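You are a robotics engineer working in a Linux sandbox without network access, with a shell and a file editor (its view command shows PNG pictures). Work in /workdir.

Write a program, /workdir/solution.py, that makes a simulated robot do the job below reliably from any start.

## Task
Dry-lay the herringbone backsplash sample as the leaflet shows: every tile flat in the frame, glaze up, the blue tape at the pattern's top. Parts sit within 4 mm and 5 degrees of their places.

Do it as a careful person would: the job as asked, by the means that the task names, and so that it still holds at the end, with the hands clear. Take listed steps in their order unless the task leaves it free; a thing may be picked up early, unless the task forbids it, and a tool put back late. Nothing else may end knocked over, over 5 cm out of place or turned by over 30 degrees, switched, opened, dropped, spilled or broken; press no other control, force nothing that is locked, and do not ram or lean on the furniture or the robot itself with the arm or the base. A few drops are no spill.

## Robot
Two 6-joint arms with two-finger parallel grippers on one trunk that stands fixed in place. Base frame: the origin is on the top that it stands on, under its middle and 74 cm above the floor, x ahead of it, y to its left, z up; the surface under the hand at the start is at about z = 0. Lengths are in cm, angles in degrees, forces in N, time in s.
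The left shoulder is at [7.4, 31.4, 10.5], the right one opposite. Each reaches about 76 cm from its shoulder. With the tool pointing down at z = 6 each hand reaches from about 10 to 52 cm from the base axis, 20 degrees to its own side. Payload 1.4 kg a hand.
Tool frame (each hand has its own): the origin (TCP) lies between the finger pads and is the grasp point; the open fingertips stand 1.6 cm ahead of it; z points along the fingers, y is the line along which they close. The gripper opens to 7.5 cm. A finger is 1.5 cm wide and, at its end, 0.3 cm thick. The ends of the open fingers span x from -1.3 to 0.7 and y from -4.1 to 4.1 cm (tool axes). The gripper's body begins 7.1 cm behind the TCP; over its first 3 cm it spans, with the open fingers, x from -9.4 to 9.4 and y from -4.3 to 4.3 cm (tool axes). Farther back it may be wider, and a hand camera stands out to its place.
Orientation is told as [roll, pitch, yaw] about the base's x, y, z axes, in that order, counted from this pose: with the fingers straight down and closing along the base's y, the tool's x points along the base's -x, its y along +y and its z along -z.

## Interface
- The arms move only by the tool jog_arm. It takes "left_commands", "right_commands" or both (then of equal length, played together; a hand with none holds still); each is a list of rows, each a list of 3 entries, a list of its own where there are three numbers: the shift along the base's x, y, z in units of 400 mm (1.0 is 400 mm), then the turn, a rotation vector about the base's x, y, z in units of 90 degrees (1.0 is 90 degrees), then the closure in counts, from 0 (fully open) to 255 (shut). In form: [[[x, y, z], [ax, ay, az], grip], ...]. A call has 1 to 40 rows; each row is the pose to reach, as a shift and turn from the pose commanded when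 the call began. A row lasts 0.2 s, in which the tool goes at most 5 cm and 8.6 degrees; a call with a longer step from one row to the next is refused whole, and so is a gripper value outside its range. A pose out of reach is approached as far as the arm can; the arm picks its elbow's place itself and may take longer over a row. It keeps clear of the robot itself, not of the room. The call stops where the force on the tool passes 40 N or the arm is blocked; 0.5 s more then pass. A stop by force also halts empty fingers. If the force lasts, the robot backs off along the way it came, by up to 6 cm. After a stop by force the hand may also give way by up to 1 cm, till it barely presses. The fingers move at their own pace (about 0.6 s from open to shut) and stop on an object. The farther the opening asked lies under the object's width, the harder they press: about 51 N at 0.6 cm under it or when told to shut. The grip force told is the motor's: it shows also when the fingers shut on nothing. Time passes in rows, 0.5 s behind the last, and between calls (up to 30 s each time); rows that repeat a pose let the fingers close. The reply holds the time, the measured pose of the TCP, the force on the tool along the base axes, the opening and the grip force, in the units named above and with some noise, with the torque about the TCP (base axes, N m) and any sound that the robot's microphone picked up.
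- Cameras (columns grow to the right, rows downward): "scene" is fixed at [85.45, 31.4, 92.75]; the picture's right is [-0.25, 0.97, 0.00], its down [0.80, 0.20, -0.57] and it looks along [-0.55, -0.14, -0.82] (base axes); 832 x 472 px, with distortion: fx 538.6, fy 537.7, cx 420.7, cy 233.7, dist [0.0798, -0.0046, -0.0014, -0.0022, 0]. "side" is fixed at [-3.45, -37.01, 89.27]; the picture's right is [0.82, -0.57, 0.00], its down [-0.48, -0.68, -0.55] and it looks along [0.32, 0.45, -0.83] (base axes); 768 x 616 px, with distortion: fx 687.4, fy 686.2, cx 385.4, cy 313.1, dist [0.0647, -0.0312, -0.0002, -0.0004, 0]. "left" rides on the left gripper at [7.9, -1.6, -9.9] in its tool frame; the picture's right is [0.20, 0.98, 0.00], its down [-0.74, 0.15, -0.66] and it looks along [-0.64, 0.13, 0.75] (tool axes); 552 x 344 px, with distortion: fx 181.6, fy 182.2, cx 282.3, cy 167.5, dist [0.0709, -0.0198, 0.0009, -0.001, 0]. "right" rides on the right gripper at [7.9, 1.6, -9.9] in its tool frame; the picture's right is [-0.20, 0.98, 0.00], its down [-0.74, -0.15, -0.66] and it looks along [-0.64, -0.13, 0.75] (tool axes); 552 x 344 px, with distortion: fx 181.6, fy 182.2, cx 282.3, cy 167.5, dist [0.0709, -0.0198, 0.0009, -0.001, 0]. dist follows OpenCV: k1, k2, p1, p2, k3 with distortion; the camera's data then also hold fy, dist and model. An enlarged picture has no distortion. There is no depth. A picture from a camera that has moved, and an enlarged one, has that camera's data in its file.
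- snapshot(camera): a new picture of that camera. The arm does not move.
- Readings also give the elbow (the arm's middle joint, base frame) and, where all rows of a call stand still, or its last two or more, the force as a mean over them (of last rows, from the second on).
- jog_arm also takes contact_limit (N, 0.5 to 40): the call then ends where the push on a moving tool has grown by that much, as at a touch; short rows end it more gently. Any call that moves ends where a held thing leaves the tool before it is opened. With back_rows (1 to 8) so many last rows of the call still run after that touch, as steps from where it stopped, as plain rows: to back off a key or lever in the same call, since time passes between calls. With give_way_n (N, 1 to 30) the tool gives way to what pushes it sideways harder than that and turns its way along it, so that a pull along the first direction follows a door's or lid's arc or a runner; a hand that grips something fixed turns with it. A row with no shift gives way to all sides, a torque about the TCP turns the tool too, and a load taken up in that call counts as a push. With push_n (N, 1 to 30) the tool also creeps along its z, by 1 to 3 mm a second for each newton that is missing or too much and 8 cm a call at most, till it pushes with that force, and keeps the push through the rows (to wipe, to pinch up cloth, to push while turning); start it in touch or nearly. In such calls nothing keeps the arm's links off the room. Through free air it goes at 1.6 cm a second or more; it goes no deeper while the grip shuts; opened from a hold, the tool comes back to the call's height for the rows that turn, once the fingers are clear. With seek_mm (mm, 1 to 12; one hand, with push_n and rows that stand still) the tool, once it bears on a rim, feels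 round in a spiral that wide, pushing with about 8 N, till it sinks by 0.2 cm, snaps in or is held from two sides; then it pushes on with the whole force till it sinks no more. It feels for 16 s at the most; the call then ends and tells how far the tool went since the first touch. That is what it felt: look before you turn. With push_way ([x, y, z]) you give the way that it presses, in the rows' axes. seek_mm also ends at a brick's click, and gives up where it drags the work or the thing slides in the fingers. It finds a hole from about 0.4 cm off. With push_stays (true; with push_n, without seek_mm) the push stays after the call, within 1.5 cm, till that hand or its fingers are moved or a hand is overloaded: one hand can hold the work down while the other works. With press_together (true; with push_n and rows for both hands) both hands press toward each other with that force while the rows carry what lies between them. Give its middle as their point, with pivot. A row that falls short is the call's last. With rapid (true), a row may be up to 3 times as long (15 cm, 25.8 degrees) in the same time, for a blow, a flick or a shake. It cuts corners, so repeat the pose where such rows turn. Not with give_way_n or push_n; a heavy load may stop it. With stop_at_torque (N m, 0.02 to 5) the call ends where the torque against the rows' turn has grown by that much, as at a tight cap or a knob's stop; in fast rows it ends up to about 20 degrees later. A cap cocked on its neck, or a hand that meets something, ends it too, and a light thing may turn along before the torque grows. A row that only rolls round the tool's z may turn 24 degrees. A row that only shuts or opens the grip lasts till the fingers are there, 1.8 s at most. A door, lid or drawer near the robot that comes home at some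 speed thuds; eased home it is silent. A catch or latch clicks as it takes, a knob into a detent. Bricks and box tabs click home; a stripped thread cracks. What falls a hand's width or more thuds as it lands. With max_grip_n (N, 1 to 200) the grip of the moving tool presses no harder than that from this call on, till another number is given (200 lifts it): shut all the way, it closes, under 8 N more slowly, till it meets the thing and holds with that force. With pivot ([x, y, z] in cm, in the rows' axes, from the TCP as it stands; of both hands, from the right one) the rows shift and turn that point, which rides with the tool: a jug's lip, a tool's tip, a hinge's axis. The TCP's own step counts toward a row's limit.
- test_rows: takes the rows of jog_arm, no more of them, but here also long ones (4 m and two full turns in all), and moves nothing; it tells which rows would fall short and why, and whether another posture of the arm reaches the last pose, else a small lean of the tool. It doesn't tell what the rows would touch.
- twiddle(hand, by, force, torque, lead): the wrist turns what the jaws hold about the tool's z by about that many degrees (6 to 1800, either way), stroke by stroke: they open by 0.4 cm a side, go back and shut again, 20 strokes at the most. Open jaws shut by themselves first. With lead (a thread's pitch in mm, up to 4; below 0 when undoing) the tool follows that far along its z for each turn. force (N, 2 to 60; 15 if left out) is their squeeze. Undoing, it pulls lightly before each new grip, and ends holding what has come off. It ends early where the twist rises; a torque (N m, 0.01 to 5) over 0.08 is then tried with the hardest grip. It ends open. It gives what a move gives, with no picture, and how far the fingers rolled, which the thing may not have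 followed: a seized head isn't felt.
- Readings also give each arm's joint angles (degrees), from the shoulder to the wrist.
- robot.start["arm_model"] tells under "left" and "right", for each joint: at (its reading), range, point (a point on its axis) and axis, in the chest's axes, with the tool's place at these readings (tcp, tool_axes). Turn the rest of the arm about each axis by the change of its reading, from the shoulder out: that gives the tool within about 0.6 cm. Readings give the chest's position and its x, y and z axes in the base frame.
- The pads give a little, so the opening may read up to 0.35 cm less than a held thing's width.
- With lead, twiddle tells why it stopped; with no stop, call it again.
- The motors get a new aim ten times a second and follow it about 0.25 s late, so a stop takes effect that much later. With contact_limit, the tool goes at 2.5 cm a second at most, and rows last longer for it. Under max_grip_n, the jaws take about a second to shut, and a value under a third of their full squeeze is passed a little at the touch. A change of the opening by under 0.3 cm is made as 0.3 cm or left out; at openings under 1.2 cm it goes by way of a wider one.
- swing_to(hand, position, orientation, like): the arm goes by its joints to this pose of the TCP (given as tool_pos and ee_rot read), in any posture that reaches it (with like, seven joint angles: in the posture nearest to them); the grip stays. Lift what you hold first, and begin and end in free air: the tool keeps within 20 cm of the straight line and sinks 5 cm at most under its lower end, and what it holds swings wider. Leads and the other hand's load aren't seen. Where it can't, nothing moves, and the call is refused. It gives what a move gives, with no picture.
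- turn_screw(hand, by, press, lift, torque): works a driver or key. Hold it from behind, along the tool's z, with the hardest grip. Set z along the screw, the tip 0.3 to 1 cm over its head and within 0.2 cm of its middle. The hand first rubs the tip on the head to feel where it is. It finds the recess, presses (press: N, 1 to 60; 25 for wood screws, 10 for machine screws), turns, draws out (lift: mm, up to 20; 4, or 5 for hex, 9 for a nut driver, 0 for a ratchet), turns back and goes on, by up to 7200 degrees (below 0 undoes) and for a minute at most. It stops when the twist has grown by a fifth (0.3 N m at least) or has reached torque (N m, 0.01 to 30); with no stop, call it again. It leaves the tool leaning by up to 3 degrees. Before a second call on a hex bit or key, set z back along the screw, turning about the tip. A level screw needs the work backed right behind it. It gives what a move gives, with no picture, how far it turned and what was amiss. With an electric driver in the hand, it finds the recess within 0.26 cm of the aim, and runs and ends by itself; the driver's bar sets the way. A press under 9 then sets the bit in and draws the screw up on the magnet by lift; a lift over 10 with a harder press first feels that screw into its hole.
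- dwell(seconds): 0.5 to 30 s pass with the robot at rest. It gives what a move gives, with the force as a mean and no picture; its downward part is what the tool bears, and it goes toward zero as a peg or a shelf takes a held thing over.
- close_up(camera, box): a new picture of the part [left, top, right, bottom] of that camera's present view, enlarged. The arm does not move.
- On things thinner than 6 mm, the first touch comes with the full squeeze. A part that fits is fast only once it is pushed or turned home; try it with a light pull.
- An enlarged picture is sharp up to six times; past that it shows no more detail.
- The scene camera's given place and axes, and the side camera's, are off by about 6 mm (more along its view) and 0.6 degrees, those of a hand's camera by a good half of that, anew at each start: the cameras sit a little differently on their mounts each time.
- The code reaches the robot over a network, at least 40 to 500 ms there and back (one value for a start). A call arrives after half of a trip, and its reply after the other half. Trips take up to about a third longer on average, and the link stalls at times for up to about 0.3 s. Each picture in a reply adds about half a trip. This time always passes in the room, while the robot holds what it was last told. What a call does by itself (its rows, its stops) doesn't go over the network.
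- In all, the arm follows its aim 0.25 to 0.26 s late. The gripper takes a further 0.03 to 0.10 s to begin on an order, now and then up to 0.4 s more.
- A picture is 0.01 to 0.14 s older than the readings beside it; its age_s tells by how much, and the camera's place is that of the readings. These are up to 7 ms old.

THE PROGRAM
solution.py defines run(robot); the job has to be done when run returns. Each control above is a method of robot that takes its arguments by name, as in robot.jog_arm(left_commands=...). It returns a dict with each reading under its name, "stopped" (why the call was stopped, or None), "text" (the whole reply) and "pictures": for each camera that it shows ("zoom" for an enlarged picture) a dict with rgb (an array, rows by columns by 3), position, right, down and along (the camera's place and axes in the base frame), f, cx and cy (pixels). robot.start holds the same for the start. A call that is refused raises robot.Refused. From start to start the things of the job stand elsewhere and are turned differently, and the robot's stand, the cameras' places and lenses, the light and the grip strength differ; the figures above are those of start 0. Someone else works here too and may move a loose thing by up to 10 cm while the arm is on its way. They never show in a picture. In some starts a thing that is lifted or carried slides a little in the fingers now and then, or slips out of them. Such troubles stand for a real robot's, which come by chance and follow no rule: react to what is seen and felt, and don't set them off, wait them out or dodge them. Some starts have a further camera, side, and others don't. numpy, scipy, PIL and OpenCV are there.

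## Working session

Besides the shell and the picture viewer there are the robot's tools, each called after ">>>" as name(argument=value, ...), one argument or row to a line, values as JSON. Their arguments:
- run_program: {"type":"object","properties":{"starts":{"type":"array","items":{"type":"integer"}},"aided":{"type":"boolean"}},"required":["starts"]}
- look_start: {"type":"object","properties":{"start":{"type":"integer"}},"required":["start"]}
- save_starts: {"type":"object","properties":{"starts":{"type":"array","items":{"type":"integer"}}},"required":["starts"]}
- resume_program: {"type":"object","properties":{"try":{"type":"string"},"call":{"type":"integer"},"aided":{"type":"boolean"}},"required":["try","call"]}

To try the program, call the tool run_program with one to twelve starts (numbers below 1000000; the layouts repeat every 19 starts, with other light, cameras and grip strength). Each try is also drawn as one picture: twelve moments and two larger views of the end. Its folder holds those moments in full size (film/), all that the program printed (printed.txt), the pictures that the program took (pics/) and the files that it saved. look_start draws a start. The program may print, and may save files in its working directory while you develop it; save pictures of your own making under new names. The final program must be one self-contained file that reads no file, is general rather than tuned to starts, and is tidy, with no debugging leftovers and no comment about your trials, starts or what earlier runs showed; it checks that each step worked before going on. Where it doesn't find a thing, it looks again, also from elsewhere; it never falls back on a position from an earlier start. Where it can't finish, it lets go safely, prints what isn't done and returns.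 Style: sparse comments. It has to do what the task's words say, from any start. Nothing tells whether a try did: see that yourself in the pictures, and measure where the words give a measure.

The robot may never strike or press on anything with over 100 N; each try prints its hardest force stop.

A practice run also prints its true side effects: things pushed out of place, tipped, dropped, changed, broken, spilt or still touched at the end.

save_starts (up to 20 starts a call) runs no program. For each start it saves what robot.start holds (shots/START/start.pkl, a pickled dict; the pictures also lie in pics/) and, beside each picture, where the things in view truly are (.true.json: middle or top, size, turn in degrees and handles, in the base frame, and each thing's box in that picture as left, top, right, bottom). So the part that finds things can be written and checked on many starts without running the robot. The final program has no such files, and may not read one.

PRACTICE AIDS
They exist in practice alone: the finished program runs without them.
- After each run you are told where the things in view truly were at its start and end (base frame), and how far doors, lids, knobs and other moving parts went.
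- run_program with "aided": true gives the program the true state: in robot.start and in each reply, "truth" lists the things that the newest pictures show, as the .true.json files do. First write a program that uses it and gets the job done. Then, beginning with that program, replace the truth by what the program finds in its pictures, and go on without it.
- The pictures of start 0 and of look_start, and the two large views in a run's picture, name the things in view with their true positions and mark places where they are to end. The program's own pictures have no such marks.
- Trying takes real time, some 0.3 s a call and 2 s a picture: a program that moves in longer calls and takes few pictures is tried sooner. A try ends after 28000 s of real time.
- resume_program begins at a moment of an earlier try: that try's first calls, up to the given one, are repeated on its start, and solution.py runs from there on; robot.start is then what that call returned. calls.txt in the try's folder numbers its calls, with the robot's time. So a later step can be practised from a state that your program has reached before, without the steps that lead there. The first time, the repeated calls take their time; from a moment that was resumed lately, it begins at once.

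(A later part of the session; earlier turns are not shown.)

```bash
cd /workdir && sed -n 900,1400p main.py; cat devhook.py build.sh lg.py
```

```text
    def takes(self, arm, T, margin=3):
        return arm.can(T, margin) and arm.can(raised(T, 1.1))

    def laying_grasps(self, place):
        return [(pitch, grasp) for pitch in (0, 5, 10) for grasp in place.shape.grasps(PINCH, pitch)
                if self.goals(self.arms[0], place, grasp)]

    def finger_room(self, tile, grasp):
        tips = apply(tile.T @ grasp, [(x, s * tile.shape.width / 2, TIP) for x in (-.7, 0, .7) for s in (-1, 1)])
        return self.room(tips, tile).min() if tips[:, 2].min() > .05 else 0

    def plan(self, tile, place):
        """Arms and grasps that lay the tile, then those that at least lift it."""
        options = [(self.arms[0], grasp) for _, grasp in self.laying_grasps(place) if tile.level()]
        leans = sorted(itertools.product((0, 8, -8, 16, 24, 32), (0, 3, -3, 6, -6)),
                       key=lambda lean: abs(lean[0]) + 4 * abs(lean[1]))
        options += [(arm, grasp) for (pitch, roll), arm in itertools.product(leans, self.arms)
                    for grasp in tile.shape.grasps(DEEP - abs(roll) / 60, pitch, roll)]
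        return ((arm, grasp) for arm, grasp in options
                if self.finger_room(tile, grasp) > .75 and self.takes(arm, tile.T @ grasp))

    def rescan(self, views):
        """Looks for the tiles that are not accounted for."""
        known = self.loose + self.laid()
        wanted = [place.shape for place in self.places]
        for tile in known:
            wanted.remove(tile.shape)
        spots = [spot for spot in gather(views, 2) if not any(
            tile.shape.colour == spot.colour and spot.blobs[0].miss(tile.T) < 1.5 for tile in known)]
        found = [tile for tile in identify(spots, wanted) if tile]
        note("rescan", len(wanted), len(spots), [(t.shape.colour, round(t.shape.area), t.T[:3, 3]) for t in found])
        self.loose += found

    def vantages(self, arm, point):
        way = point - arm.foot
        bearing = np.clip(np.arctan2(way[1], way[0]) / DEG * arm.out, -100, 110)
        stops = [(bearing + side, np.clip(norm(way) + reach, 19, 40), heading)
                 for side, reach, heading in ((0, 4, 0), (10, 0, 50), (-10, 0, -50), (0, -6, 0), (0, 8, 90), (0, 8, -90))]
        return [stop for stop in stops if arm.can(arm.eased(arm.at(*stop)), 1)]

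    def find(self, shape):
        """A loose tile of this shape; looks around where it was last seen, then everywhere."""
        rounds = [(arm, self.INBOARD) for arm in self.arms] + [(self.arms[0], self.OUTBOARD)]
        if shape in self.lost:
            point = self.lost[shape]
            arm = min(self.arms, key=lambda arm: norm(arm.foot - point))
            rounds.insert(0, (arm, self.vantages(arm, point)))
        for arm, stops in [(None, None)] + rounds:
            if arm:
                self.use(arm)
                arm.open(1)
                self.rescan(self.tour(arm, stops))
            tiles = [tile for tile in self.loose if tile.shape is shape]
            if tiles:
                return min(tiles, key=lambda tile: norm(tile.T[:2, 3] - self.arms[0].foot))
        return None

    def recognise(self, tile, arm, view):
        """Finds the tile anew from above; it may turn out to be one that looks like it."""
        for box in (None, WHOLE):
            view = arm.look(box) if box else view
            blobs = [b for b in view.blobs() if b.colour == tile.shape.colour and b.miss(tile.T) < 2.2]
            if blobs:
                break
        fits = []
        for other in self.loose if blobs else ():
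            if other is tile or other.shape is not tile.shape and other.shape.colour == tile.shape.colour \
                    and .8 < other.shape.area / tile.shape.area < 1.25:
                miss, found = match(other.shape, blobs[:1], tile.T[2, 3])
                if miss < .25:
                    share = settle(found, [view])
                    fits.append((share + .15 * bool(found.level()) + .08 * (other is tile), other, found))
        note("recognise", [(round(s, 2), round(f.shape.area), f.T[2, 3].round(2)) for s, _, f in fits])
        if fits:
            score, other, found = max(fits, key=lambda fit: fit[0])
            if other is not tile and score > 1:
                self.loose = [t for t in self.loose if t not in (tile, other)]
                self.loose += [found, Tile(tile.shape, other.T @ other.shape.pinch @ inv(tile.shape.pinch))]
                raise Trouble("it is another tile")
            if other is tile and score > .9:
                T = min((found.T @ half for half in tile.shape.turns), key=lambda T: norm(diff(T, tile.T)[3:]))
                if np.abs(apply(T, tile.shape.outline) - tile.corners())[:, :2].max() > .45:
                    tile.T = T

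    def approach(self, arm, tile, target):
        """Comes down by sight toward target(tile's pose); returns that pose as the arm's model has it."""
        self.use(arm)
        views = []
        for up in (5.5, 1.8):
            T = target(tile.T)
            back = 0 if views else max(-3, apply(inv(T), tile.corners())[:, 0].max() - 7)
            poses = [T @ pose(p=(back, 0, -up)), raised(T @ pose(p=(back, 0, 0)), up), raised(T, min(up, 4))]
            above = next((P for P in poses if arm.can(arm.eased(P), 1)), poses[-1])
            arm.move(above) if views else arm.travel(above)
            views.append(arm.look())
            before = tile.T
            if len(views) == 1:
                self.recognise(tile, arm, views[0])
            share = settle(tile, views, True)
            note("settle", share, tile.level(), tile.T[:3, 3], diff(tile.T, before) * [1, 1, 1, 57, 57, 57])
            if share < .7:
                self.forget(tile)
                raise Trouble("it is no longer there")
            if not arm.can(target(tile.T), 1) or norm(diff(target(tile.T), T)[3:]) > 25 * DEG:
                raise Trouble("it lies otherwise than it did")
        return arm.as_modelled(views[-1], tile.T)

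    def forget(self, tile):
        self.lost[tile.shape] = tile.T[:2, 3]
        self.loose = [other for other in self.loose if other is not tile]
        for place in self.places:
            if place.tile is tile:
                place.tile = None

    def pick(self, arm, tile, grasp):
        shape = tile.shape
        spare = np.clip(self.finger_room(tile, grasp) / 2 - .15, .22, .8 if tile.level() else .55)
        arm.closure = closure(shape.width + 2 * spare)
        T = self.approach(arm, tile, lambda T: T @ grasp)
        arm.hover(T @ raised(grasp, 1), .1)
        short = arm.move(T @ grasp, .3)
        if short > .2:
            raise Trouble("the fingers met something")
        arm.open(0)
        note("grip", arm.side, arm.gap, shape.width, arm.squeeze, "short", short)
        if not shape.width - .45 < arm.gap < shape.width + .3:
            raise Trouble("the fingers missed it")
        self.forget(tile)
        arm.held = held = Tile(shape, inv(grasp))
        held.anchor, held.slack = held.T, np.array([.5, .05, .2, .6 * DEG, 3 * DEG, .6 * DEG])
        self.see_held(arm.look(), held)
        arm.rise(2.5)

    def presser(self, spot, way, arms):
        """An arm, and the tool's pose about a fingertip, for pressing on a spot and drawing it that way."""
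        for arm, lean, heading in itertools.product(sorted(arms, key=lambda arm: norm(arm.foot - spot[:2])),
                                                    (5, 14, 22, 30, 38), (0, 35, -35, 70, -70, 105, -105)):
            out = spot[:2] - arm.foot
            tip = planar(0, 0, 0, np.arctan2(out[1], out[0]) + heading * DEG) @ DOWN
            tip = tip @ pose(turn([0, -lean * DEG, 0])) @ pose(p=(-.62, 0, -TIP))
            if self.takes(arm, pose(p=spot) @ tip, 6) and arm.can(pose(p=spot + [*way, -.6]) @ tip):
                return arm, tip
        raise Trouble("neither hand reaches it")

    def drag(self, arm, tip, path):
        """Slides a tile by pressing the shut fingers on its glaze along a path."""
        arm.hover(pose(p=path[0] + [0, 0, .3]) @ tip, .08)
        reads = [arm.aim]
        for point in [path[0]] + [point - [0, 0, PRESS] for point in path[1:]]:
            reads += arm.line(reads[-1], arm.reading(pose(p=point) @ tip), .3)
            reads.append(reads[-1])
        arm.play_rows(reads[1:])
        note("dragged", arm.force, diff(arm.read, reads[-1])[:3])
        arm.rise(3)

    def overhangs(self, tile):
        return not tile.level() and tile.corners()[:, 2].min() < ON_TABLE + .45

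    def flattened(self, tile, T):
        """The pose of an overhanging tile when it is tipped flat on the board's edge."""
        if not self.overhangs(tile):
            return T
        slope = np.r_[T[:2, 2], 0] / norm(T[:2, 2])
        base = apply(T, (0, 0, -THICK))
        downhill = cross(cross(T[:3, 2], slope), T[:3, 2])
        pivot = base + downhill * (ON_BOARD - THICK - base[2]) / downhill[2]
        R = turn(cross(slope, np.array([0, 0, 1.])) * np.arccos(T[2, 2]))
        return pose(R, pivot - R @ pivot) @ T

    def draw_out(self, tile):
        """Drags a tile that the fingers can't take: onto the board, toward the arm and into the open."""
        point, slope = np.zeros(3), 5 * tile.T[:2, 2]
        if self.overhangs(tile):
            inset = tile.shape.edges[:, :3] + min(1, .04 * tile.shape.area) * tile.shape.edges[:, 3:6]
            inset = inset[outside(tile.shape.outline, inset) < -.95 * min(1, .04 * tile.shape.area)]
            point, slope = inset[apply(tile.T, inset)[:, 2].argmax()], -tile.T[:2, 2] / norm(tile.T[:2, 2])
        flat = self.flattened(tile, tile.T)
        home = min((arm.foot for arm in self.arms), key=lambda foot: norm(foot - flat[:2, 3]))
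        rim = apply(flat, tile.shape.edges[::3, :3])[:, :2]

        def worth(way):
            path = self.room(rim + np.linspace(.25, 1, 4)[:, None, None] * way, tile).min(1)
            spill = 0 if tile.level() == ON_TABLE else max(0, outside(self.board, flat[:2, 3] + way) + 2)
            return 4 * min(path.min(), .3) + min(path[-1], 2) + .3 * slope @ way - 2 * spill \
                - .2 * abs(norm(flat[:2, 3] + way - home) - 32)

        way = max((reach * way for reach in (2.5, 4, 5.5) for way in COMPASS[::5]), key=worth)
        note("draw", tile.T[:3, 3], tile.T[:3, 2], apply(tile.T, point), apply(flat, point), way)
        arm, tip = self.presser(apply(tile.T, point), way, self.arms)
        self.use(arm)
        arm.open(0)
        T = self.approach(arm, tile, lambda T: pose(p=apply(T, point)) @ tip)
        down = apply(self.flattened(tile, T), point)
        tile.T = nudge(self.flattened(tile, tile.T), np.r_[way, 0, 0, 0, 0])
        self.drag(arm, tip, [apply(T, point), down, down + [*way, 0]])

    def see_held(self, view, held):
        view = copy.copy(view)
        view.T = view.arm.mount
        share = agreement(fit_edges([view], [held], (.25, .12, .08)))
        g = inv(held.shape.pinch) @ inv(held.T) @ pose(p=(0, 0, TIP))
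        note("held", share, "tip", g[:3, 3], "rpy", Rotation.from_matrix(g[:3, :3]).as_euler("xyz", degrees=True))
        return share

    def laid(self):
        return [place.tile for place in self.places if place.tile]

    def open_edges(self, body):
        """A body's edges but those that a laid tile beside them blurs."""
        E = body.edges
        beside = apply(body.T, E[:, :3] - .5 * E[:, 3:6])
        keep = np.ones(len(E), bool)
        for tile in self.laid():
            if tile is not body and (body is self.frame or tile.shape.colour == body.shape.colour == "teal"):
                keep &= outside(tile.corners(), beside) > 0
        return E[keep]

    def locate(self, views, held=None, doubt=(), flat=False):
        """Fits the views to the frame, and the laid tiles with them."""
        laid = self.laid()
        for tile in laid:
            slack = (.05, .02, .1, .5) if tile not in doubt else (.5, .02, .1, 5) if flat else (.5, .3, 5, 5)
            tile.expect(tile.T, *slack)
        edges = {body: self.open_edges(body) for body in [self.frame] + laid}
        for view in views:
            view.slack = 4
            view.hidden = view.hand | view.cover(inv(view.arm.mount) @ held.T, [held.shape.solid], .015) if held else view.hand
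        for reach in (.35, .18, .08):
            marks = [m for view in views for body, E in edges.items() for m in edge_marks(view, body, reach, view.hidden, E)]
            adjust(marks, laid, views, outlier=max(.6, 5 * reach))
        note("locate", round(agreement(marks, self.frame), 2), round(agreement(marks), 2), sum(m.looked for m in marks),
             diff(views[-1].T, views[-1].arm.camera(views[-1].q, views[-1].play)) * [1, 1, 1, 57, 57, 57])
        return marks

    def steer(self, arm, held, goal):
        """Looks, and returns where the tile is and the tool pose that brings it to the goal."""
        view = arm.look()
        if self.see_held(view, held) < .6:
            raise Trouble("the tile has slid in the fingers")
        self.locate([view], held)
        now = view.T @ inv(arm.mount) @ held.T
        error = apply(now, held.shape.outline) - apply(goal, held.shape.outline)
        note("steer", diff(now, goal) * [1, 1, 1, 57, 57, 57], norm(error[:, :2]).max())
        return error, arm.as_modelled(view, goal @ inv(held.T))

    def headroom(self, held, goal):
        """How far above its place a tile has to stay for the fingertips to clear what lies around."""
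        T, half = goal @ inv(held.T), held.shape.width / 2
        tips = apply(T, [(x, s * (half + y), TIP) for x in (-.8, 0, .9) for y in (.15, .8) for s in (-1, 1)])
        top = 0
        if (outside(apply(self.frame.T, rectangle(*INNER)), tips) > 0).any():
            top = RIM + .1
        if any((outside(tile.corners(), tips) < 0).any() for tile in self.laid()):
            top = RIM + LAID
        return max(.1, top + .08 - tips[:, 2].min())

    def lay(self, arm, place):
        held = arm.held
        goal = min(self.goals(arm, place, inv(held.T)), key=lambda T: abs(arm.solve(T @ inv(held.T))[5]))
        arm.travel(raised(goal @ inv(held.T), 2.2))
        error, T = self.steer(arm, held, goal)
        for attempt in range(8):
            arm.hover(raised(T, 1.35), .08)
            error, T = self.steer(arm, held, goal)
            if norm(error[:, :2]).max() > .08 + .015 * attempt:
                continue
            lift = self.headroom(held, goal)
            arm.move(raised(T, lift), .3)
            error, T = self.steer(arm, held, goal)
            if norm(error[:, :2]).max() < .12 + .015 * attempt and error[:, 2].max() < lift + .25:
                break
            arm.move(raised(T, 1.5), .5)
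        else:
            raise Trouble("it doesn't go in")
        note("release", attempt, lift, arm.force)
        arm.open(held.shape.width + .5)
        place.tile = Tile(held.shape, goal)
        arm.move(raised(arm.tool(), 3) @ pose(p=(1.5, 0, 0)))
        self.check(place, [arm.look()])

    def astray(self, place):
        """How far a laid tile's corners are from their places: sideways and upward."""
        tile = place.tile
        goal = min((self.frame.T @ place.T @ half for half in place.shape.turns), key=lambda T: norm(diff(T, tile.T)[3:]))
        error = tile.corners() - apply(goal, tile.shape.outline)
        return error[:, :2], error[:, 2]

    def views_of(self, point):
        """Near views of a spot in the frame from different sides."""
        arm, views = self.arms[0], []
        self.use(arm)
        arm.open(1)
        out = point - arm.foot
        headings = [np.arctan2(out[1], out[0]) + h * DEG for h in np.arange(-105, 106, 15)]
        poses = [arm.eased(planar(*point, 10, h) @ DOWN @ pose(p=(-2, 0, 0))) for h in headings]
        poses = [T for T in poses if arm.can(T, 1)]
        for T in poses[::max(1, (len(poses) - 1) // 2)][:3]:
            arm.travel(T)
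            views.append(arm.look())
        return views

    def check(self, place, views):
        """Makes sure that a tile lies flat in its place, and slides it there if it doesn't."""
        tile = place.tile
        for attempt in range(5):
            share = agreement(self.locate(views, doubt=[tile]), tile)
            side, up = self.astray(place)
            flat = np.ptp(up) < .4 and abs(up.mean()) < .35
            if flat:
                tile.T = levelled(tile.T, RIM + LAID)
                share = agreement(self.locate(views, doubt=[tile], flat=True), tile)
                side = self.astray(place)[0]
            note("LAID", place.name, len(views), share, side.mean(0), norm(side).max(), up)
            if flat and share > .8 and norm(side).max() < .2 + .03 * attempt:
                return
            if len(views) > 1:
                if share < .6 or norm(side).max() > 1.5:
                    break
                self.mend(place, views[-1])
            views = self.views_of(tile.T[:2, 3])
        self.forget(tile)
        if share > .6:
            self.loose.append(tile)
        raise Trouble("it doesn't lie in its place")

    def mend(self, place, view):
        tile, arm = place.tile, self.arms[0]
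        side, up = self.astray(place)
        weights = norm(side) ** 4 / (norm(side) ** 4).sum()
        point, way = .6 * weights @ tile.shape.outline, -(.6 * weights @ side + .4 * side.mean(0))
        arm, tip = self.presser(apply(tile.T, point), way, [arm])
        arm.open(0)
        spot = apply(tile.T, point)
        arm.travel(pose(p=spot + [0, 0, 2]) @ tip)
        view = arm.look()
        self.locate([view])
        spot = apply(arm.as_modelled(view, tile.T), point)
        end = spot + [*way * (1 + .08 / norm(way)), 0]
        note("mend", point, way)
        self.drag(arm, tip, [spot, spot, end, end - [0, 0, max(0, .6 * weights @ up + .4 * up.mean())]])
        tile.T = levelled(nudge(tile.T, np.r_[way / 2, 0, 0, 0, 0]), RIM + LAID)

    def free_spots(self, shape, arms):
        """Poses on the board or the frame's floor where a tile leaves room for the fingers, best first."""
        tips = apply(shape.pinch, [(x, s * (shape.width / 2 + 1), 0) for x in (-1.5, 1.5) for s in (-1, 1)])
        extent = np.r_[shape.edges[::4, :3], shape.outline, tips]
        low, high = self.board.min(0), self.board.max(0)
        grid = np.array(list(itertools.product(np.arange(low[0], high[0], 2), np.arange(low[1], high[1], 2), [0])))
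        grid = grid[(outside(self.board, grid) < -3.5) & (self.room(grid) > 2)]
        inside = outside(apply(self.frame.T, rectangle(*INNER)), grid) < 0
        grid[:, 2] = np.where(inside, RIM + LAID, ON_BOARD)
        cost = sum(np.maximum(0, np.abs(norm(grid[:, :2] - arm.foot) - 30) - 10) for arm in arms)
        cost += .1 * norm(grid[:, :2] - arms[0].tool()[:2, 3])
        spots = []
        for yaw in np.arange(18) * 20 * DEG:
            room = self.room(grid[:, None] + apply(planar(0, 0, 0, yaw), extent)).min(1)
            spots += [(c - 4 * min(r, 2), planar(*p, yaw)) for p, r, c in zip(grid, room, cost) if r > .7]
        return [spot for _, spot in sorted(spots, key=lambda spot: spot[0])]

    def stage(self, arm, place):
        """Sets the held tile down, where it can be so that the laying hand can take it."""
        held, main = arm.held, self.arms[0]
        grasps = self.laying_grasps(place)
        grasps = [grasp for pitch, grasp in grasps if pitch == grasps[0][0]]
        spots = self.free_spots(held.shape, [arm, main])[:1500]
        handy = (spot for spot in spots if any(self.takes(main, spot @ grasp, 10) for grasp in grasps))
        spot = next((spot for spot in itertools.chain(handy, spots) if self.takes(arm, spot @ inv(held.T))), None)
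        if spot is None:
            raise Trouble("there is no room to set it down")
        note("stage", spot[:3, 3], yaw_of(spot) / DEG)
        arm.travel(raised(spot @ inv(held.T), 1.5))
        self.see_held(arm.look(), held)
        short = arm.move(raised(spot @ inv(held.T), .15), .4)
        arm.open(held.shape.width + 1)
        self.loose.append(Tile(held.shape, spot))
        note("staged", short)
        arm.rise(3)

    def recover(self):
        """Frees the hand after a step has gone wrong."""
        arm = self.busy
        if arm.held and arm.gap < arm.held.shape.width - .6:
            self.lost[arm.held.shape], arm.held = arm.tool()[:2, 3], None
        if not arm.held and arm.gap > 1:
            arm.open(min(7.5, arm.gap + .4))
        arm.rise(max(.5, CARRY - arm.tool()[2, 3]))

    def can_lay(self, arm, place, leeway):
        depths = -apply(inv(arm.held.T), [(-.6, 0, TIP), (.7, 0, TIP)])[:, 2]
        return arm is self.arms[0] and depths.max() < .66 + leeway and self.goals(arm, place, inv(arm.held.T))

    def fill(self, place):
        """Fetches and lays a place's tile; troubles lead to other grasps."""
        troubles = 0
        for step in range(24):
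            try:
                if troubles > self.handled:
                    self.handled = troubles
                    self.recover()
                arm = self.busy
                if place.tile:
                    return
                if arm.held:
                    self.lay(arm, place) if step < 20 and self.can_lay(arm, place, .02 * step) else self.stage(arm, place)
                    continue
                tile = self.find(place.shape) if step < 18 else None
                if tile is None:
                    return
                plans = list(itertools.islice(self.plan(tile, place), troubles // 2 * 3 + 1))
                note("PICK", place.name, plans and plans[-1][0].side, tile.T[:3, 3], tile.level())
                if plans and (troubles % 4 > 1 or not self.overhangs(tile)):
                    self.pick(plans[-1][0], tile, plans[-1][1])
                else:
                    self.draw_out(tile)
            except (Trouble, self.robot.Refused) as trouble:
                note("TROUBLE", trouble)
                troubles += 1

    def review(self):
        """Looks the whole sample over; returns the places whose tiles are in doubt."""
        views = [view for y in (5, -5) for view in self.views_of(apply(self.frame.T, (0, y, 0))[:2])]
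        marks = self.locate(views, doubt=self.laid())
        doubts = []
        for place in self.places:
            if place.tile:
                side, up = self.astray(place)
                note("final", place.name, agreement(marks, place.tile), side.mean(0), norm(side).max(), up.min(), up.max())
                if agreement(marks, place.tile) < .7 or norm(side).max() > .33 or np.ptp(up) > .4 or up.mean() > .35:
                    doubts.append(place)
        return doubts

    def work(self):
        for _ in range(3):
            for place in self.places:
                self.handled = 0
                self.fill(place)
            doubts = self.review()
            for place in doubts:
                try:
                    self.check(place, self.views_of(place.tile.T[:2, 3]))
                except Trouble:
                    self.recover()
            if not doubts and all(place.tile for place in self.places):
                break
        self.park(self.arms[0])
        note("state", self)


def run(robot):
    job = Job(robot)
    job.survey()
    job.work()


# ---- dev only
import pickle as _pk, time as _tm, traceback as _tb
_LOG = []
np.set_printoptions(precision=2, suppress=True, linewidth=200)
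class _Rec:
    def __init__(s, robot):
        s.robot, s.start, s.Refused, s.calls, s.seen = robot, robot.start, robot.Refused, [], {}
    def __getattr__(s, name):
        def call(**kw):
            r = getattr(s.robot, name)(**kw)
            k = dict(r)
            k["pictures"] = {c: {a: b for a, b in p.items() if a != "rgb"} for c, p in r.get("pictures", {}).items()}
            s.calls.append((name, kw, k))
            odd = [x for x in r if not x.startswith(("left_", "right_", "chest", "time", "text", "pic", "stopped", "truth", "left joints", "right joints"))]
            if odd and name == "jog_arm": note("KEYS", [(x[:60], r[x]) for x in odd])
            return r
        return call
def note(*what):
    if str(what[0]) == "state":
        j = what[1]
        _DUMP.append(dict(n=len(_REC[0].calls), frame=j.frame.T, loose=[(t.shape.colour, round(t.shape.area, 1), t.T, t.shape.outline) for t in j.loose],
                          laid=[p.tile and p.tile.T for p in j.places], arms=[(a.faults, a.mount) for a in j.arms]))
        return
    _LOG.append(f"{len(_REC[0].calls)} " + " ".join(str(round(float(w), 2)) if isinstance(w, (float, np.floating)) else str(w).replace("np.float64", "") for w in what))
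_DUMP, _REC = [], [None]
_run = run
def run(robot):
    _REC[0] = rec = _Rec(robot); t0 = _tm.process_time()
    try:
        _run(rec)
    except Exception:
        _LOG.append(_tb.format_exc()); print(_tb.format_exc()[-150:])
    finally:
        _LOG.append(f"cpu {_tm.process_time()-t0:.0f}")
        if type(robot).__name__ != "Replay":
            if robot.start.get("truth"):
                for c in robot.start["pictures"]:
                    if c in ("scene", "side"): rec.snapshot(camera=c)
            _pk.dump(dict(start={k: v for k, v in robot.start.items()}, calls=rec.calls, dump=_DUMP), open("rec.pkl", "wb"))
            open("log.txt", "w").write("\n".join(_LOG) + "\n")
cd /workdir; cat main.py devhook.py $1 > solution.py; python -c "import solution"
import sys,re
for d in sys.argv[1:]:
    L=open(d+'/log.txt').read().split('\n'); print('=====',d)
    rel=[l for l in L if ' release ' in l]; laid=[l for l in L if ' LAID ' in l]
    for i,l in enumerate(L):
        w=l.split()
        if len(w)<2: continue
        if w[1] in('TROUBLE','KEYS','draw','dragged','rescan','mend') or not w[0].isdigit(): print(l[:190])
        elif w[1]=='LAID' and (' 3 ' in l[:50] or ' 2 ' in l[:50]): print(l[:150])
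        elif w[1]=='survey' and (w[2]!='14'): print(l[:150])
    fin=[re.findall(r'\] ([-\d.]+) ([-\d.]+) ([-\d.]+)$',l)[0] for l in L if ' final ' in l]
    print('stagings',sum(' stage ' in l for l in L),'release attempts',''.join(l.split()[2] for l in rel),'final side',' '.join(f[0] for f in fin[-14:]), 'up',min([float(f[1]) for f in fin] or [0]),max([float(f[2]) for f in fin] or [0]))
```

```bash
cd /workdir && sed -i 's/"stopped", "truth"/"stopped", "stops so far", "truth"/' devhook.py && cat ed.py replay.py vw.py && grep -v 'stops so far' runs/018_start0/log.txt | grep -n -E 'PICK|stage|held|TROUBLE|grip' | sed -n 40,110p | cut -c1-170
```

```text
class Ed:
    def __init__(s): s.t=open('/workdir/main.py').read()
    def rep(s,a,b):
        assert s.t.count(a)==1,(s.t.count(a),a); s.t=s.t.replace(a,b)
    def between(s,a,b,new):
        assert s.t.count(a)==1,(s.t.count(a),a); i=s.t.index(a); j=s.t.index(b,i+1); s.t=s.t[:i]+new+s.t[j:]
    def save(s): open('/workdir/main.py','w').write(s.t)
import pickle,glob,sys,cv2,numpy as np
class End(BaseException): pass
class Replay:
    replay=True
    class Refused(Exception): pass
    def __init__(s,d,stop=None):
        r=pickle.load(open(d+'/rec.pkl','rb')); s.start,s.calls,s.i,s.k,s.stop=r['start'],r['calls'],0,0,stop
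        s.files=sorted(glob.glob(d+'/pics/*_zoom.png'),key=lambda f:int(f.split('/')[-1].split('_')[0]))
    def __getattr__(s,name):
        def call(**kw):
            if s.i>=len(s.calls) or s.i==s.stop: raise End()
            n,k,r=s.calls[s.i]
            if n!=name:
                if name=='close_up':
                    s.i+=1; return call(**kw)
                return dict(s.last)
            s.i+=1; r=dict(r)
            if n=='close_up':
                r['pictures']={'zoom':dict(r['pictures']['zoom'],rgb=cv2.imread(s.files[s.k])[...,::-1])}; s.k+=1
            elif n=='jog_arm': s.last=r
            return r
        return call
def load():
    import types; m=types.ModuleType('m'); exec(compile(open('/workdir/main.py').read()+open('/workdir/devhook.py').read(),'/workdir/main.py','exec'),m.__dict__); return m
if __name__=='__main__':
    m=load()
    try: m.run(Replay(sys.argv[1],int(sys.argv[2]) if len(sys.argv)>2 else None))
    except End: pass
    print('\n'.join(m._LOG))
import sys,glob,cv2,numpy as np
d=sys.argv[1]; F=sorted(glob.glob(d+'/pics/*_zoom.png'),key=lambda f:int(f.split('/')[-1].split('_')[0]))
import pickle; N=[i+1 for i,c in enumerate(pickle.load(open(d+'/rec.pkl','rb'))['calls']) if c[0]=='close_up']
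sel=[]
for a in sys.argv[2:]:
    a=int(a); sel.append(F[a] if a<0 else F[int(np.argmin(np.abs(np.array(N)-a)))])
ims=[cv2.putText(cv2.resize(cv2.imread(f),(552,344)),str(N[F.index(f)]),(5,335),0,.7,(0,255,255),2) for f in sel]
c=min(3,len(ims))
while len(ims)%c: ims.append(ims[0]*0)
cv2.imwrite('viz/z.png',np.vstack([np.hstack(ims[i:i+c]) for i in range(0,len(ims),c)]))
108:199 held 0.9 tip [-0.14  0.02  0.57] rpy [-0.06  0.61 -0.07]
111:204 held 0.86 tip [-0.17  0.03  0.61] rpy [-0.08  0.46  0.06]
114:208 held 0.88 tip [-0.15  0.02  0.58] rpy [-0.02  0.53 -0.02]
117:210 held 1.0 tip [-0.16  0.02  0.59] rpy [-0.03  0.64 -0.09]
124:213 PICK teal upper left left [14.89 44.36  1.9 ] 1.9
128:221 grip left 4.74 4.8 51.0 short 0.06
129:222 held 1.0 tip [ 0.08 -0.02  0.44] rpy [   0.05   -0.32 -179.62]
130:225 held 0.99 tip [ 0.09 -0.01  0.47] rpy [   0.02   -0.62 -179.66]
133:228 held 0.96 tip [ 0.09 -0.    0.48] rpy [   0.18   -0.67 -179.62]
136:230 held 0.96 tip [ 0.1  -0.01  0.5 ] rpy [   0.07   -0.83 -179.66]
139:232 held 0.94 tip [ 0.09 -0.01  0.45] rpy [   0.01   -0.41 -179.63]
142:234 held 0.97 tip [ 0.08 -0.01  0.46] rpy [   0.1    -0.59 -179.72]
149:237 PICK white top left [32.46 43.87  1.94] 1.9
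153:244 grip left 4.74 4.8 51.0 short 0.05
154:245 held 1.0 tip [0.16 0.01 0.43] rpy [ 0.09 -0.07 -0.1 ]
155:249 held 1.0 tip [0.19 0.   0.42] rpy [ 0.14 -0.21 -0.03]
158:254 held 0.99 tip [0.2  0.   0.42] rpy [ 0.24 -0.18 -0.04]
161:257 held 0.99 tip [0.2  0.   0.42] rpy [ 0.21 -0.17 -0.04]
164:259 held 1.0 tip [0.2  0.   0.42] rpy [ 0.15 -0.2  -0.04]
171:262 PICK teal lower right right [ 45.55 -10.77   1.9 ] 1.9
175:274 grip right 4.74 4.8 50.7 short -0.06
176:275 held 1.0 tip [-0.02  0.01  0.68] rpy [  -0.01    0.68 -179.99]
177:276 stage [16.51 -8.49  1.9 ] -120.0
178:278 held 1.0 tip [0.   0.02 0.73] rpy [  0.14   0.89 179.95]
179:280 staged 0.11
180:281 PICK teal lower right left [16.51 -8.49  1.9 ] 1.9
184:294 grip left 4.74 4.8 51.1 short -0.17
185:295 held 1.0 tip [0.07 0.01 0.6 ] rpy [-0.02  1.1   0.03]
186:298 held 0.89 tip [0.09 0.01 0.57] rpy [-0.04  1.03  0.13]
189:300 held 0.85 tip [0.09 0.02 0.57] rpy [-0.04  1.21  0.12]
192:302 held 0.85 tip [0.08 0.01 0.58] rpy [-0.01  1.15 -0.03]
199:305 PICK teal middle left left [31.92 -3.5   1.91] 1.9
203:312 grip left 4.74 4.8 51.0 short 0.11
204:313 held 1.0 tip [ 0.12 -0.01  0.44] rpy [  -0.07   -0.51 -179.65]
205:316 held 0.87 tip [ 0.13 -0.01  0.48] rpy [  -0.     -0.78 -179.77]
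208:319 held 0.88 tip [ 0.12 -0.01  0.45] rpy [  -0.14   -0.53 -179.74]
211:321 held 0.89 tip [ 0.12 -0.01  0.44] rpy [   0.04   -0.31 -179.69]
218:324 PICK white upper whole left [24.31 42.86  1.88] 1.9
222:333 grip left 4.77 4.8 50.6 short -0.03
223:334 held 1.0 tip [ 0.02 -0.02  0.54] rpy [ -0.07   0.03 179.95]
224:337 held 1.0 tip [ 0.05 -0.01  0.57] rpy [  -0.01    0.04 -179.98]
227:340 held 1.0 tip [ 0.04 -0.01  0.57] rpy [  -0.01    0.05 -179.98]
230:343 held 1.0 tip [ 0.04 -0.01  0.57] rpy [  -0.03    0.05 -179.97]
233:345 held 1.0 tip [ 0.03 -0.01  0.56] rpy [  -0.02    0.04 -179.97]
240:348 PICK white bottom left [40.03 39.14  1.92] 1.9
244:356 grip left 4.74 4.8 51.7 short 0.05
245:357 held 1.0 tip [-0.02  0.    0.39] rpy [ 0.23 -0.48  0.32]
246:362 held 1.0 tip [-0.14  0.02  0.45] rpy [-0.1   0.19  0.07]
249:364 held 1.0 tip [-0.14  0.02  0.45] rpy [-0.07  0.22  0.09]
252:366 held 1.0 tip [-0.14  0.02  0.45] rpy [-0.07  0.24  0.08]
259:369 PICK teal lower left left [11.63 -2.14  1.88] 1.9
263:376 grip left 4.74 4.8 51.2 short 0.06
264:377 held 1.0 tip [ 0.01 -0.02  0.6 ] rpy [  -0.02  -23.56 -180.  ]
265:378 stage [14.51 -2.49  1.9 ] 160.0
266:380 held 1.0 tip [ 0.03 -0.02  0.61] rpy [  -0.05  -23.62 -179.94]
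267:382 staged 0.06
268:383 PICK teal lower left left [14.51 -2.49  1.9 ] 1.9
272:392 grip left 4.77 4.8 50.2 short 0.06
273:393 held 1.0 tip [0.05 0.01 0.74] rpy [ 0.21 -0.45  0.13]
274:394 stage [14.51 -2.49  1.9 ] 0.0
275:397 held 1.0 tip [0.04 0.   0.72] rpy [ 0.29 -0.54  0.12]
276:399 staged -0.07
277:400 PICK teal lower left left [14.51 -2.49  1.9 ] 1.9
281:408 grip left 4.77 4.8 50.9 short 0.0
282:409 held 1.0 tip [ 0.03 -0.    0.69] rpy [ 0.28 -0.31 -0.16]
283:410 stage [14.51 -2.49  1.9 ] 0.0
284:412 held 1.0 tip [0.02 0.   0.7 ] rpy [ 0.21 -0.34 -0.15]
285:414 staged -0.07
286:415 PICK teal lower left left [14.51 -2.49  1.9 ] 1.9
290:422 grip left 4.77 4.8 51.0 short 0.09
291:423 held 1.0 tip [0.07 0.   0.65] rpy [ 0.21 -0.38  0.08]
```

```bash
cd /workdir && grep -v 'stops so far' runs/018_start2/log.txt | grep -E 'PICK|stage |TROUBLE|LAID|draw|mend|rescan|survey|recognise' | head -90 | cut -c1-190
```

```text
64 survey 14 [(1.0), (1.0), (1.0), (1.0), (1.0), (1.0), (1.0), (1.0), (1.0), (1.0), (1.0), (1.0), (1.0), (1.0), (1.0)]
64 survey 14 [(1.0), (1.0), (1.0), (1.0), (1.0), (1.0), (1.0), (1.0), (1.0), (1.0), (1.0), (1.0), (1.0), (1.0), (1.0)]
64 PICK teal top right corner right [ 33.41 -19.03   1.9 ] 1.9
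67 recognise [((1.21), 22, (1.89)), ((0.98), 23, (1.9)), ((0.98), 23, (1.9))]
77 stage [25.53  8.59  3.53] -100.0
82 PICK teal top right corner left [25.53  8.59  3.53] 3.53
87 recognise [((0.73), 23, (3.52)), ((0.73), 23, (3.52)), ((1.23), 22, (3.53))]
110 LAID teal top right corner 1 1.0 [-0.06  0.05] 0.08 [0.16 0.19 0.16 0.1  0.1 ]
110 PICK teal top left corner right [ -2.4  -13.96   1.  ] 1.0
115 recognise [((1.23), 13, (1.01)), ((1.15), 11, (1.91))]
126 TROUBLE the fingers met something
128 PICK teal top left corner right [ -2.37 -13.9    1.02] 1.0
131 recognise [((1.23), 13, (1.01)), ((1.07), 11, (1.92))]
142 TROUBLE the fingers met something
144 PICK teal top left corner right [ -2.38 -13.9    1.02] 1.0
147 recognise [((1.23), 13, (1.01)), ((0.9), 11, (1.92))]
154 TROUBLE the fingers met something
156 PICK teal top left corner right [ -2.51 -13.95   1.02] 1.0
158 recognise [((1.23), 13, (1.01)), ((0.88), 11, (1.92))]
164 TROUBLE the fingers met something
166 PICK teal top left corner right [ -2.52 -13.96   1.02] 1.0
170 recognise []
181 TROUBLE the fingers met something
183 PICK teal top left corner right [ -2.52 -13.94   1.  ] 1.0
187 recognise []
198 TROUBLE the fingers met something
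200 PICK teal top left corner right [ -2.53 -13.98   1.  ] 1.0
204 recognise []
216 TROUBLE the fingers met something
218 PICK teal top left corner right [ -2.56 -13.96   1.  ] 1.0
222 recognise []
234 TROUBLE the fingers met something
236 PICK teal top left corner right [ -2.52 -13.97   1.  ] 1.0
240 recognise []
252 TROUBLE the fingers met something
254 PICK teal top left corner right [ -2.55 -13.95   1.  ] 1.0
258 recognise []
270 TROUBLE the fingers met something
272 PICK teal top left corner right [ -2.51 -13.96   1.  ] 1.0
275 recognise []
283 stage [21.53  8.59  3.53] -160.0
289 PICK teal top left corner left [21.53  8.59  3.53] 3.53
293 recognise [((1.0), 11, (4.69)), ((1.23), 13, (3.54))]
303 stage [21.53  8.59  3.53] -20.0
310 PICK teal top left corner left [21.53  8.59  3.53] 3.53
312 recognise [((1.0), 11, (4.73)), ((1.23), 13, (3.54))]
320 stage [21.53  8.59  3.53] -20.0
325 PICK teal top left corner left [21.53  8.59  3.53] 3.53
327 recognise [((1.0), 11, (4.69)), ((1.23), 13, (3.54))]
334 stage [21.53  8.59  3.53] -20.0
339 PICK white top triangle left [17.39 56.26  1.9 ] 1.9
343 recognise [((1.23), 11, (1.89))]
350 stage [17.53 54.59  1.9 ] 0.0
356 PICK white top triangle left [17.53 54.59  1.9 ] 1.9
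359 recognise [((1.21), 11, (1.89))]
383 LAID white top triangle 1 1.0 [-0.    0.13] 0.14 [-0.01 -0.02  0.01]
383 PICK teal upper right left [41.47 -3.83  1.94] 1.9
385 recognise [((1.22), 23, (1.93))]
406 LAID teal upper right 1 1.0 [ 0.08 -0.01] 0.08 [0.22 0.22 0.24 0.26]
406 PICK teal upper left left [12.94 41.09  1.9 ] 1.9
409 recognise [((1.23), 47, (1.94)), ((1.1), 46, (1.94))]
417 stage [15.53 52.59  1.9 ] 120.0
423 PICK teal upper left left [15.53 52.59  1.9 ] 1.9
426 recognise [((1.23), 47, (1.92))]
448 LAID teal upper left 1 1.0 [0.02 0.06] 0.07 [ 0.12  0.14 -0.04  0.01]
448 PICK white top left [33.23 38.91  1.92] 1.9
450 recognise [((1.23), 59, (1.93))]
476 LAID white top 1 1.0 [0.01 0.08] 0.11 [0.14 0.1  0.02 0.02]
476 PICK teal lower right right [ 43.79 -16.02   1.91] 1.9
479 recognise [((1.23), 23, (1.92))]
487 stage [ 17.53 -15.41   1.9 ] -20.0
493 PICK teal lower right left [ 17.53 -15.41   1.9 ] 1.9
497 recognise [((1.23), 23, (1.93))]
559 TROUBLE it doesn't go in
603 TROUBLE it doesn't go in
652 TROUBLE it doesn't go in
705 TROUBLE it doesn't go in
748 TROUBLE it doesn't go in
794 LAID teal lower right 1 0.66 [-0.41  0.14] 0.46 [1.24 0.75 0.46 0.37]
804 LAID teal lower right 3 0.97 [-0.  -0.3] 0.42 [ 1.33  0.48  0.03 -0.01]
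808 mend [-1.09 -0.56  0.  ] [0.   0.34]
811 TROUBLE stopped in row 1 (left hand): the force on the tool passed its limit at 87 N (the readings are from after the stop); the commanded pose is now the measured one
812 PICK teal middle left left [32.89 -8.44  1.92] 1.9
814 recognise [((1.23), 47, (1.91)), ((0.34), 46, (1.62))]
841 LAID teal middle left 1 1.0 [ 0.01 -0.06] 0.07 [ 0.05  0.09 -0.02 -0.01]
841 PICK white upper whole left [23.38 41.03  1.89] 1.9
843 recognise [((1.23), 71, (1.88))]
865 TROUBLE the tile has slid in the fingers
871 TROUBLE the tile has slid in the fingers
879 TROUBLE the tile has slid in the fingers
```

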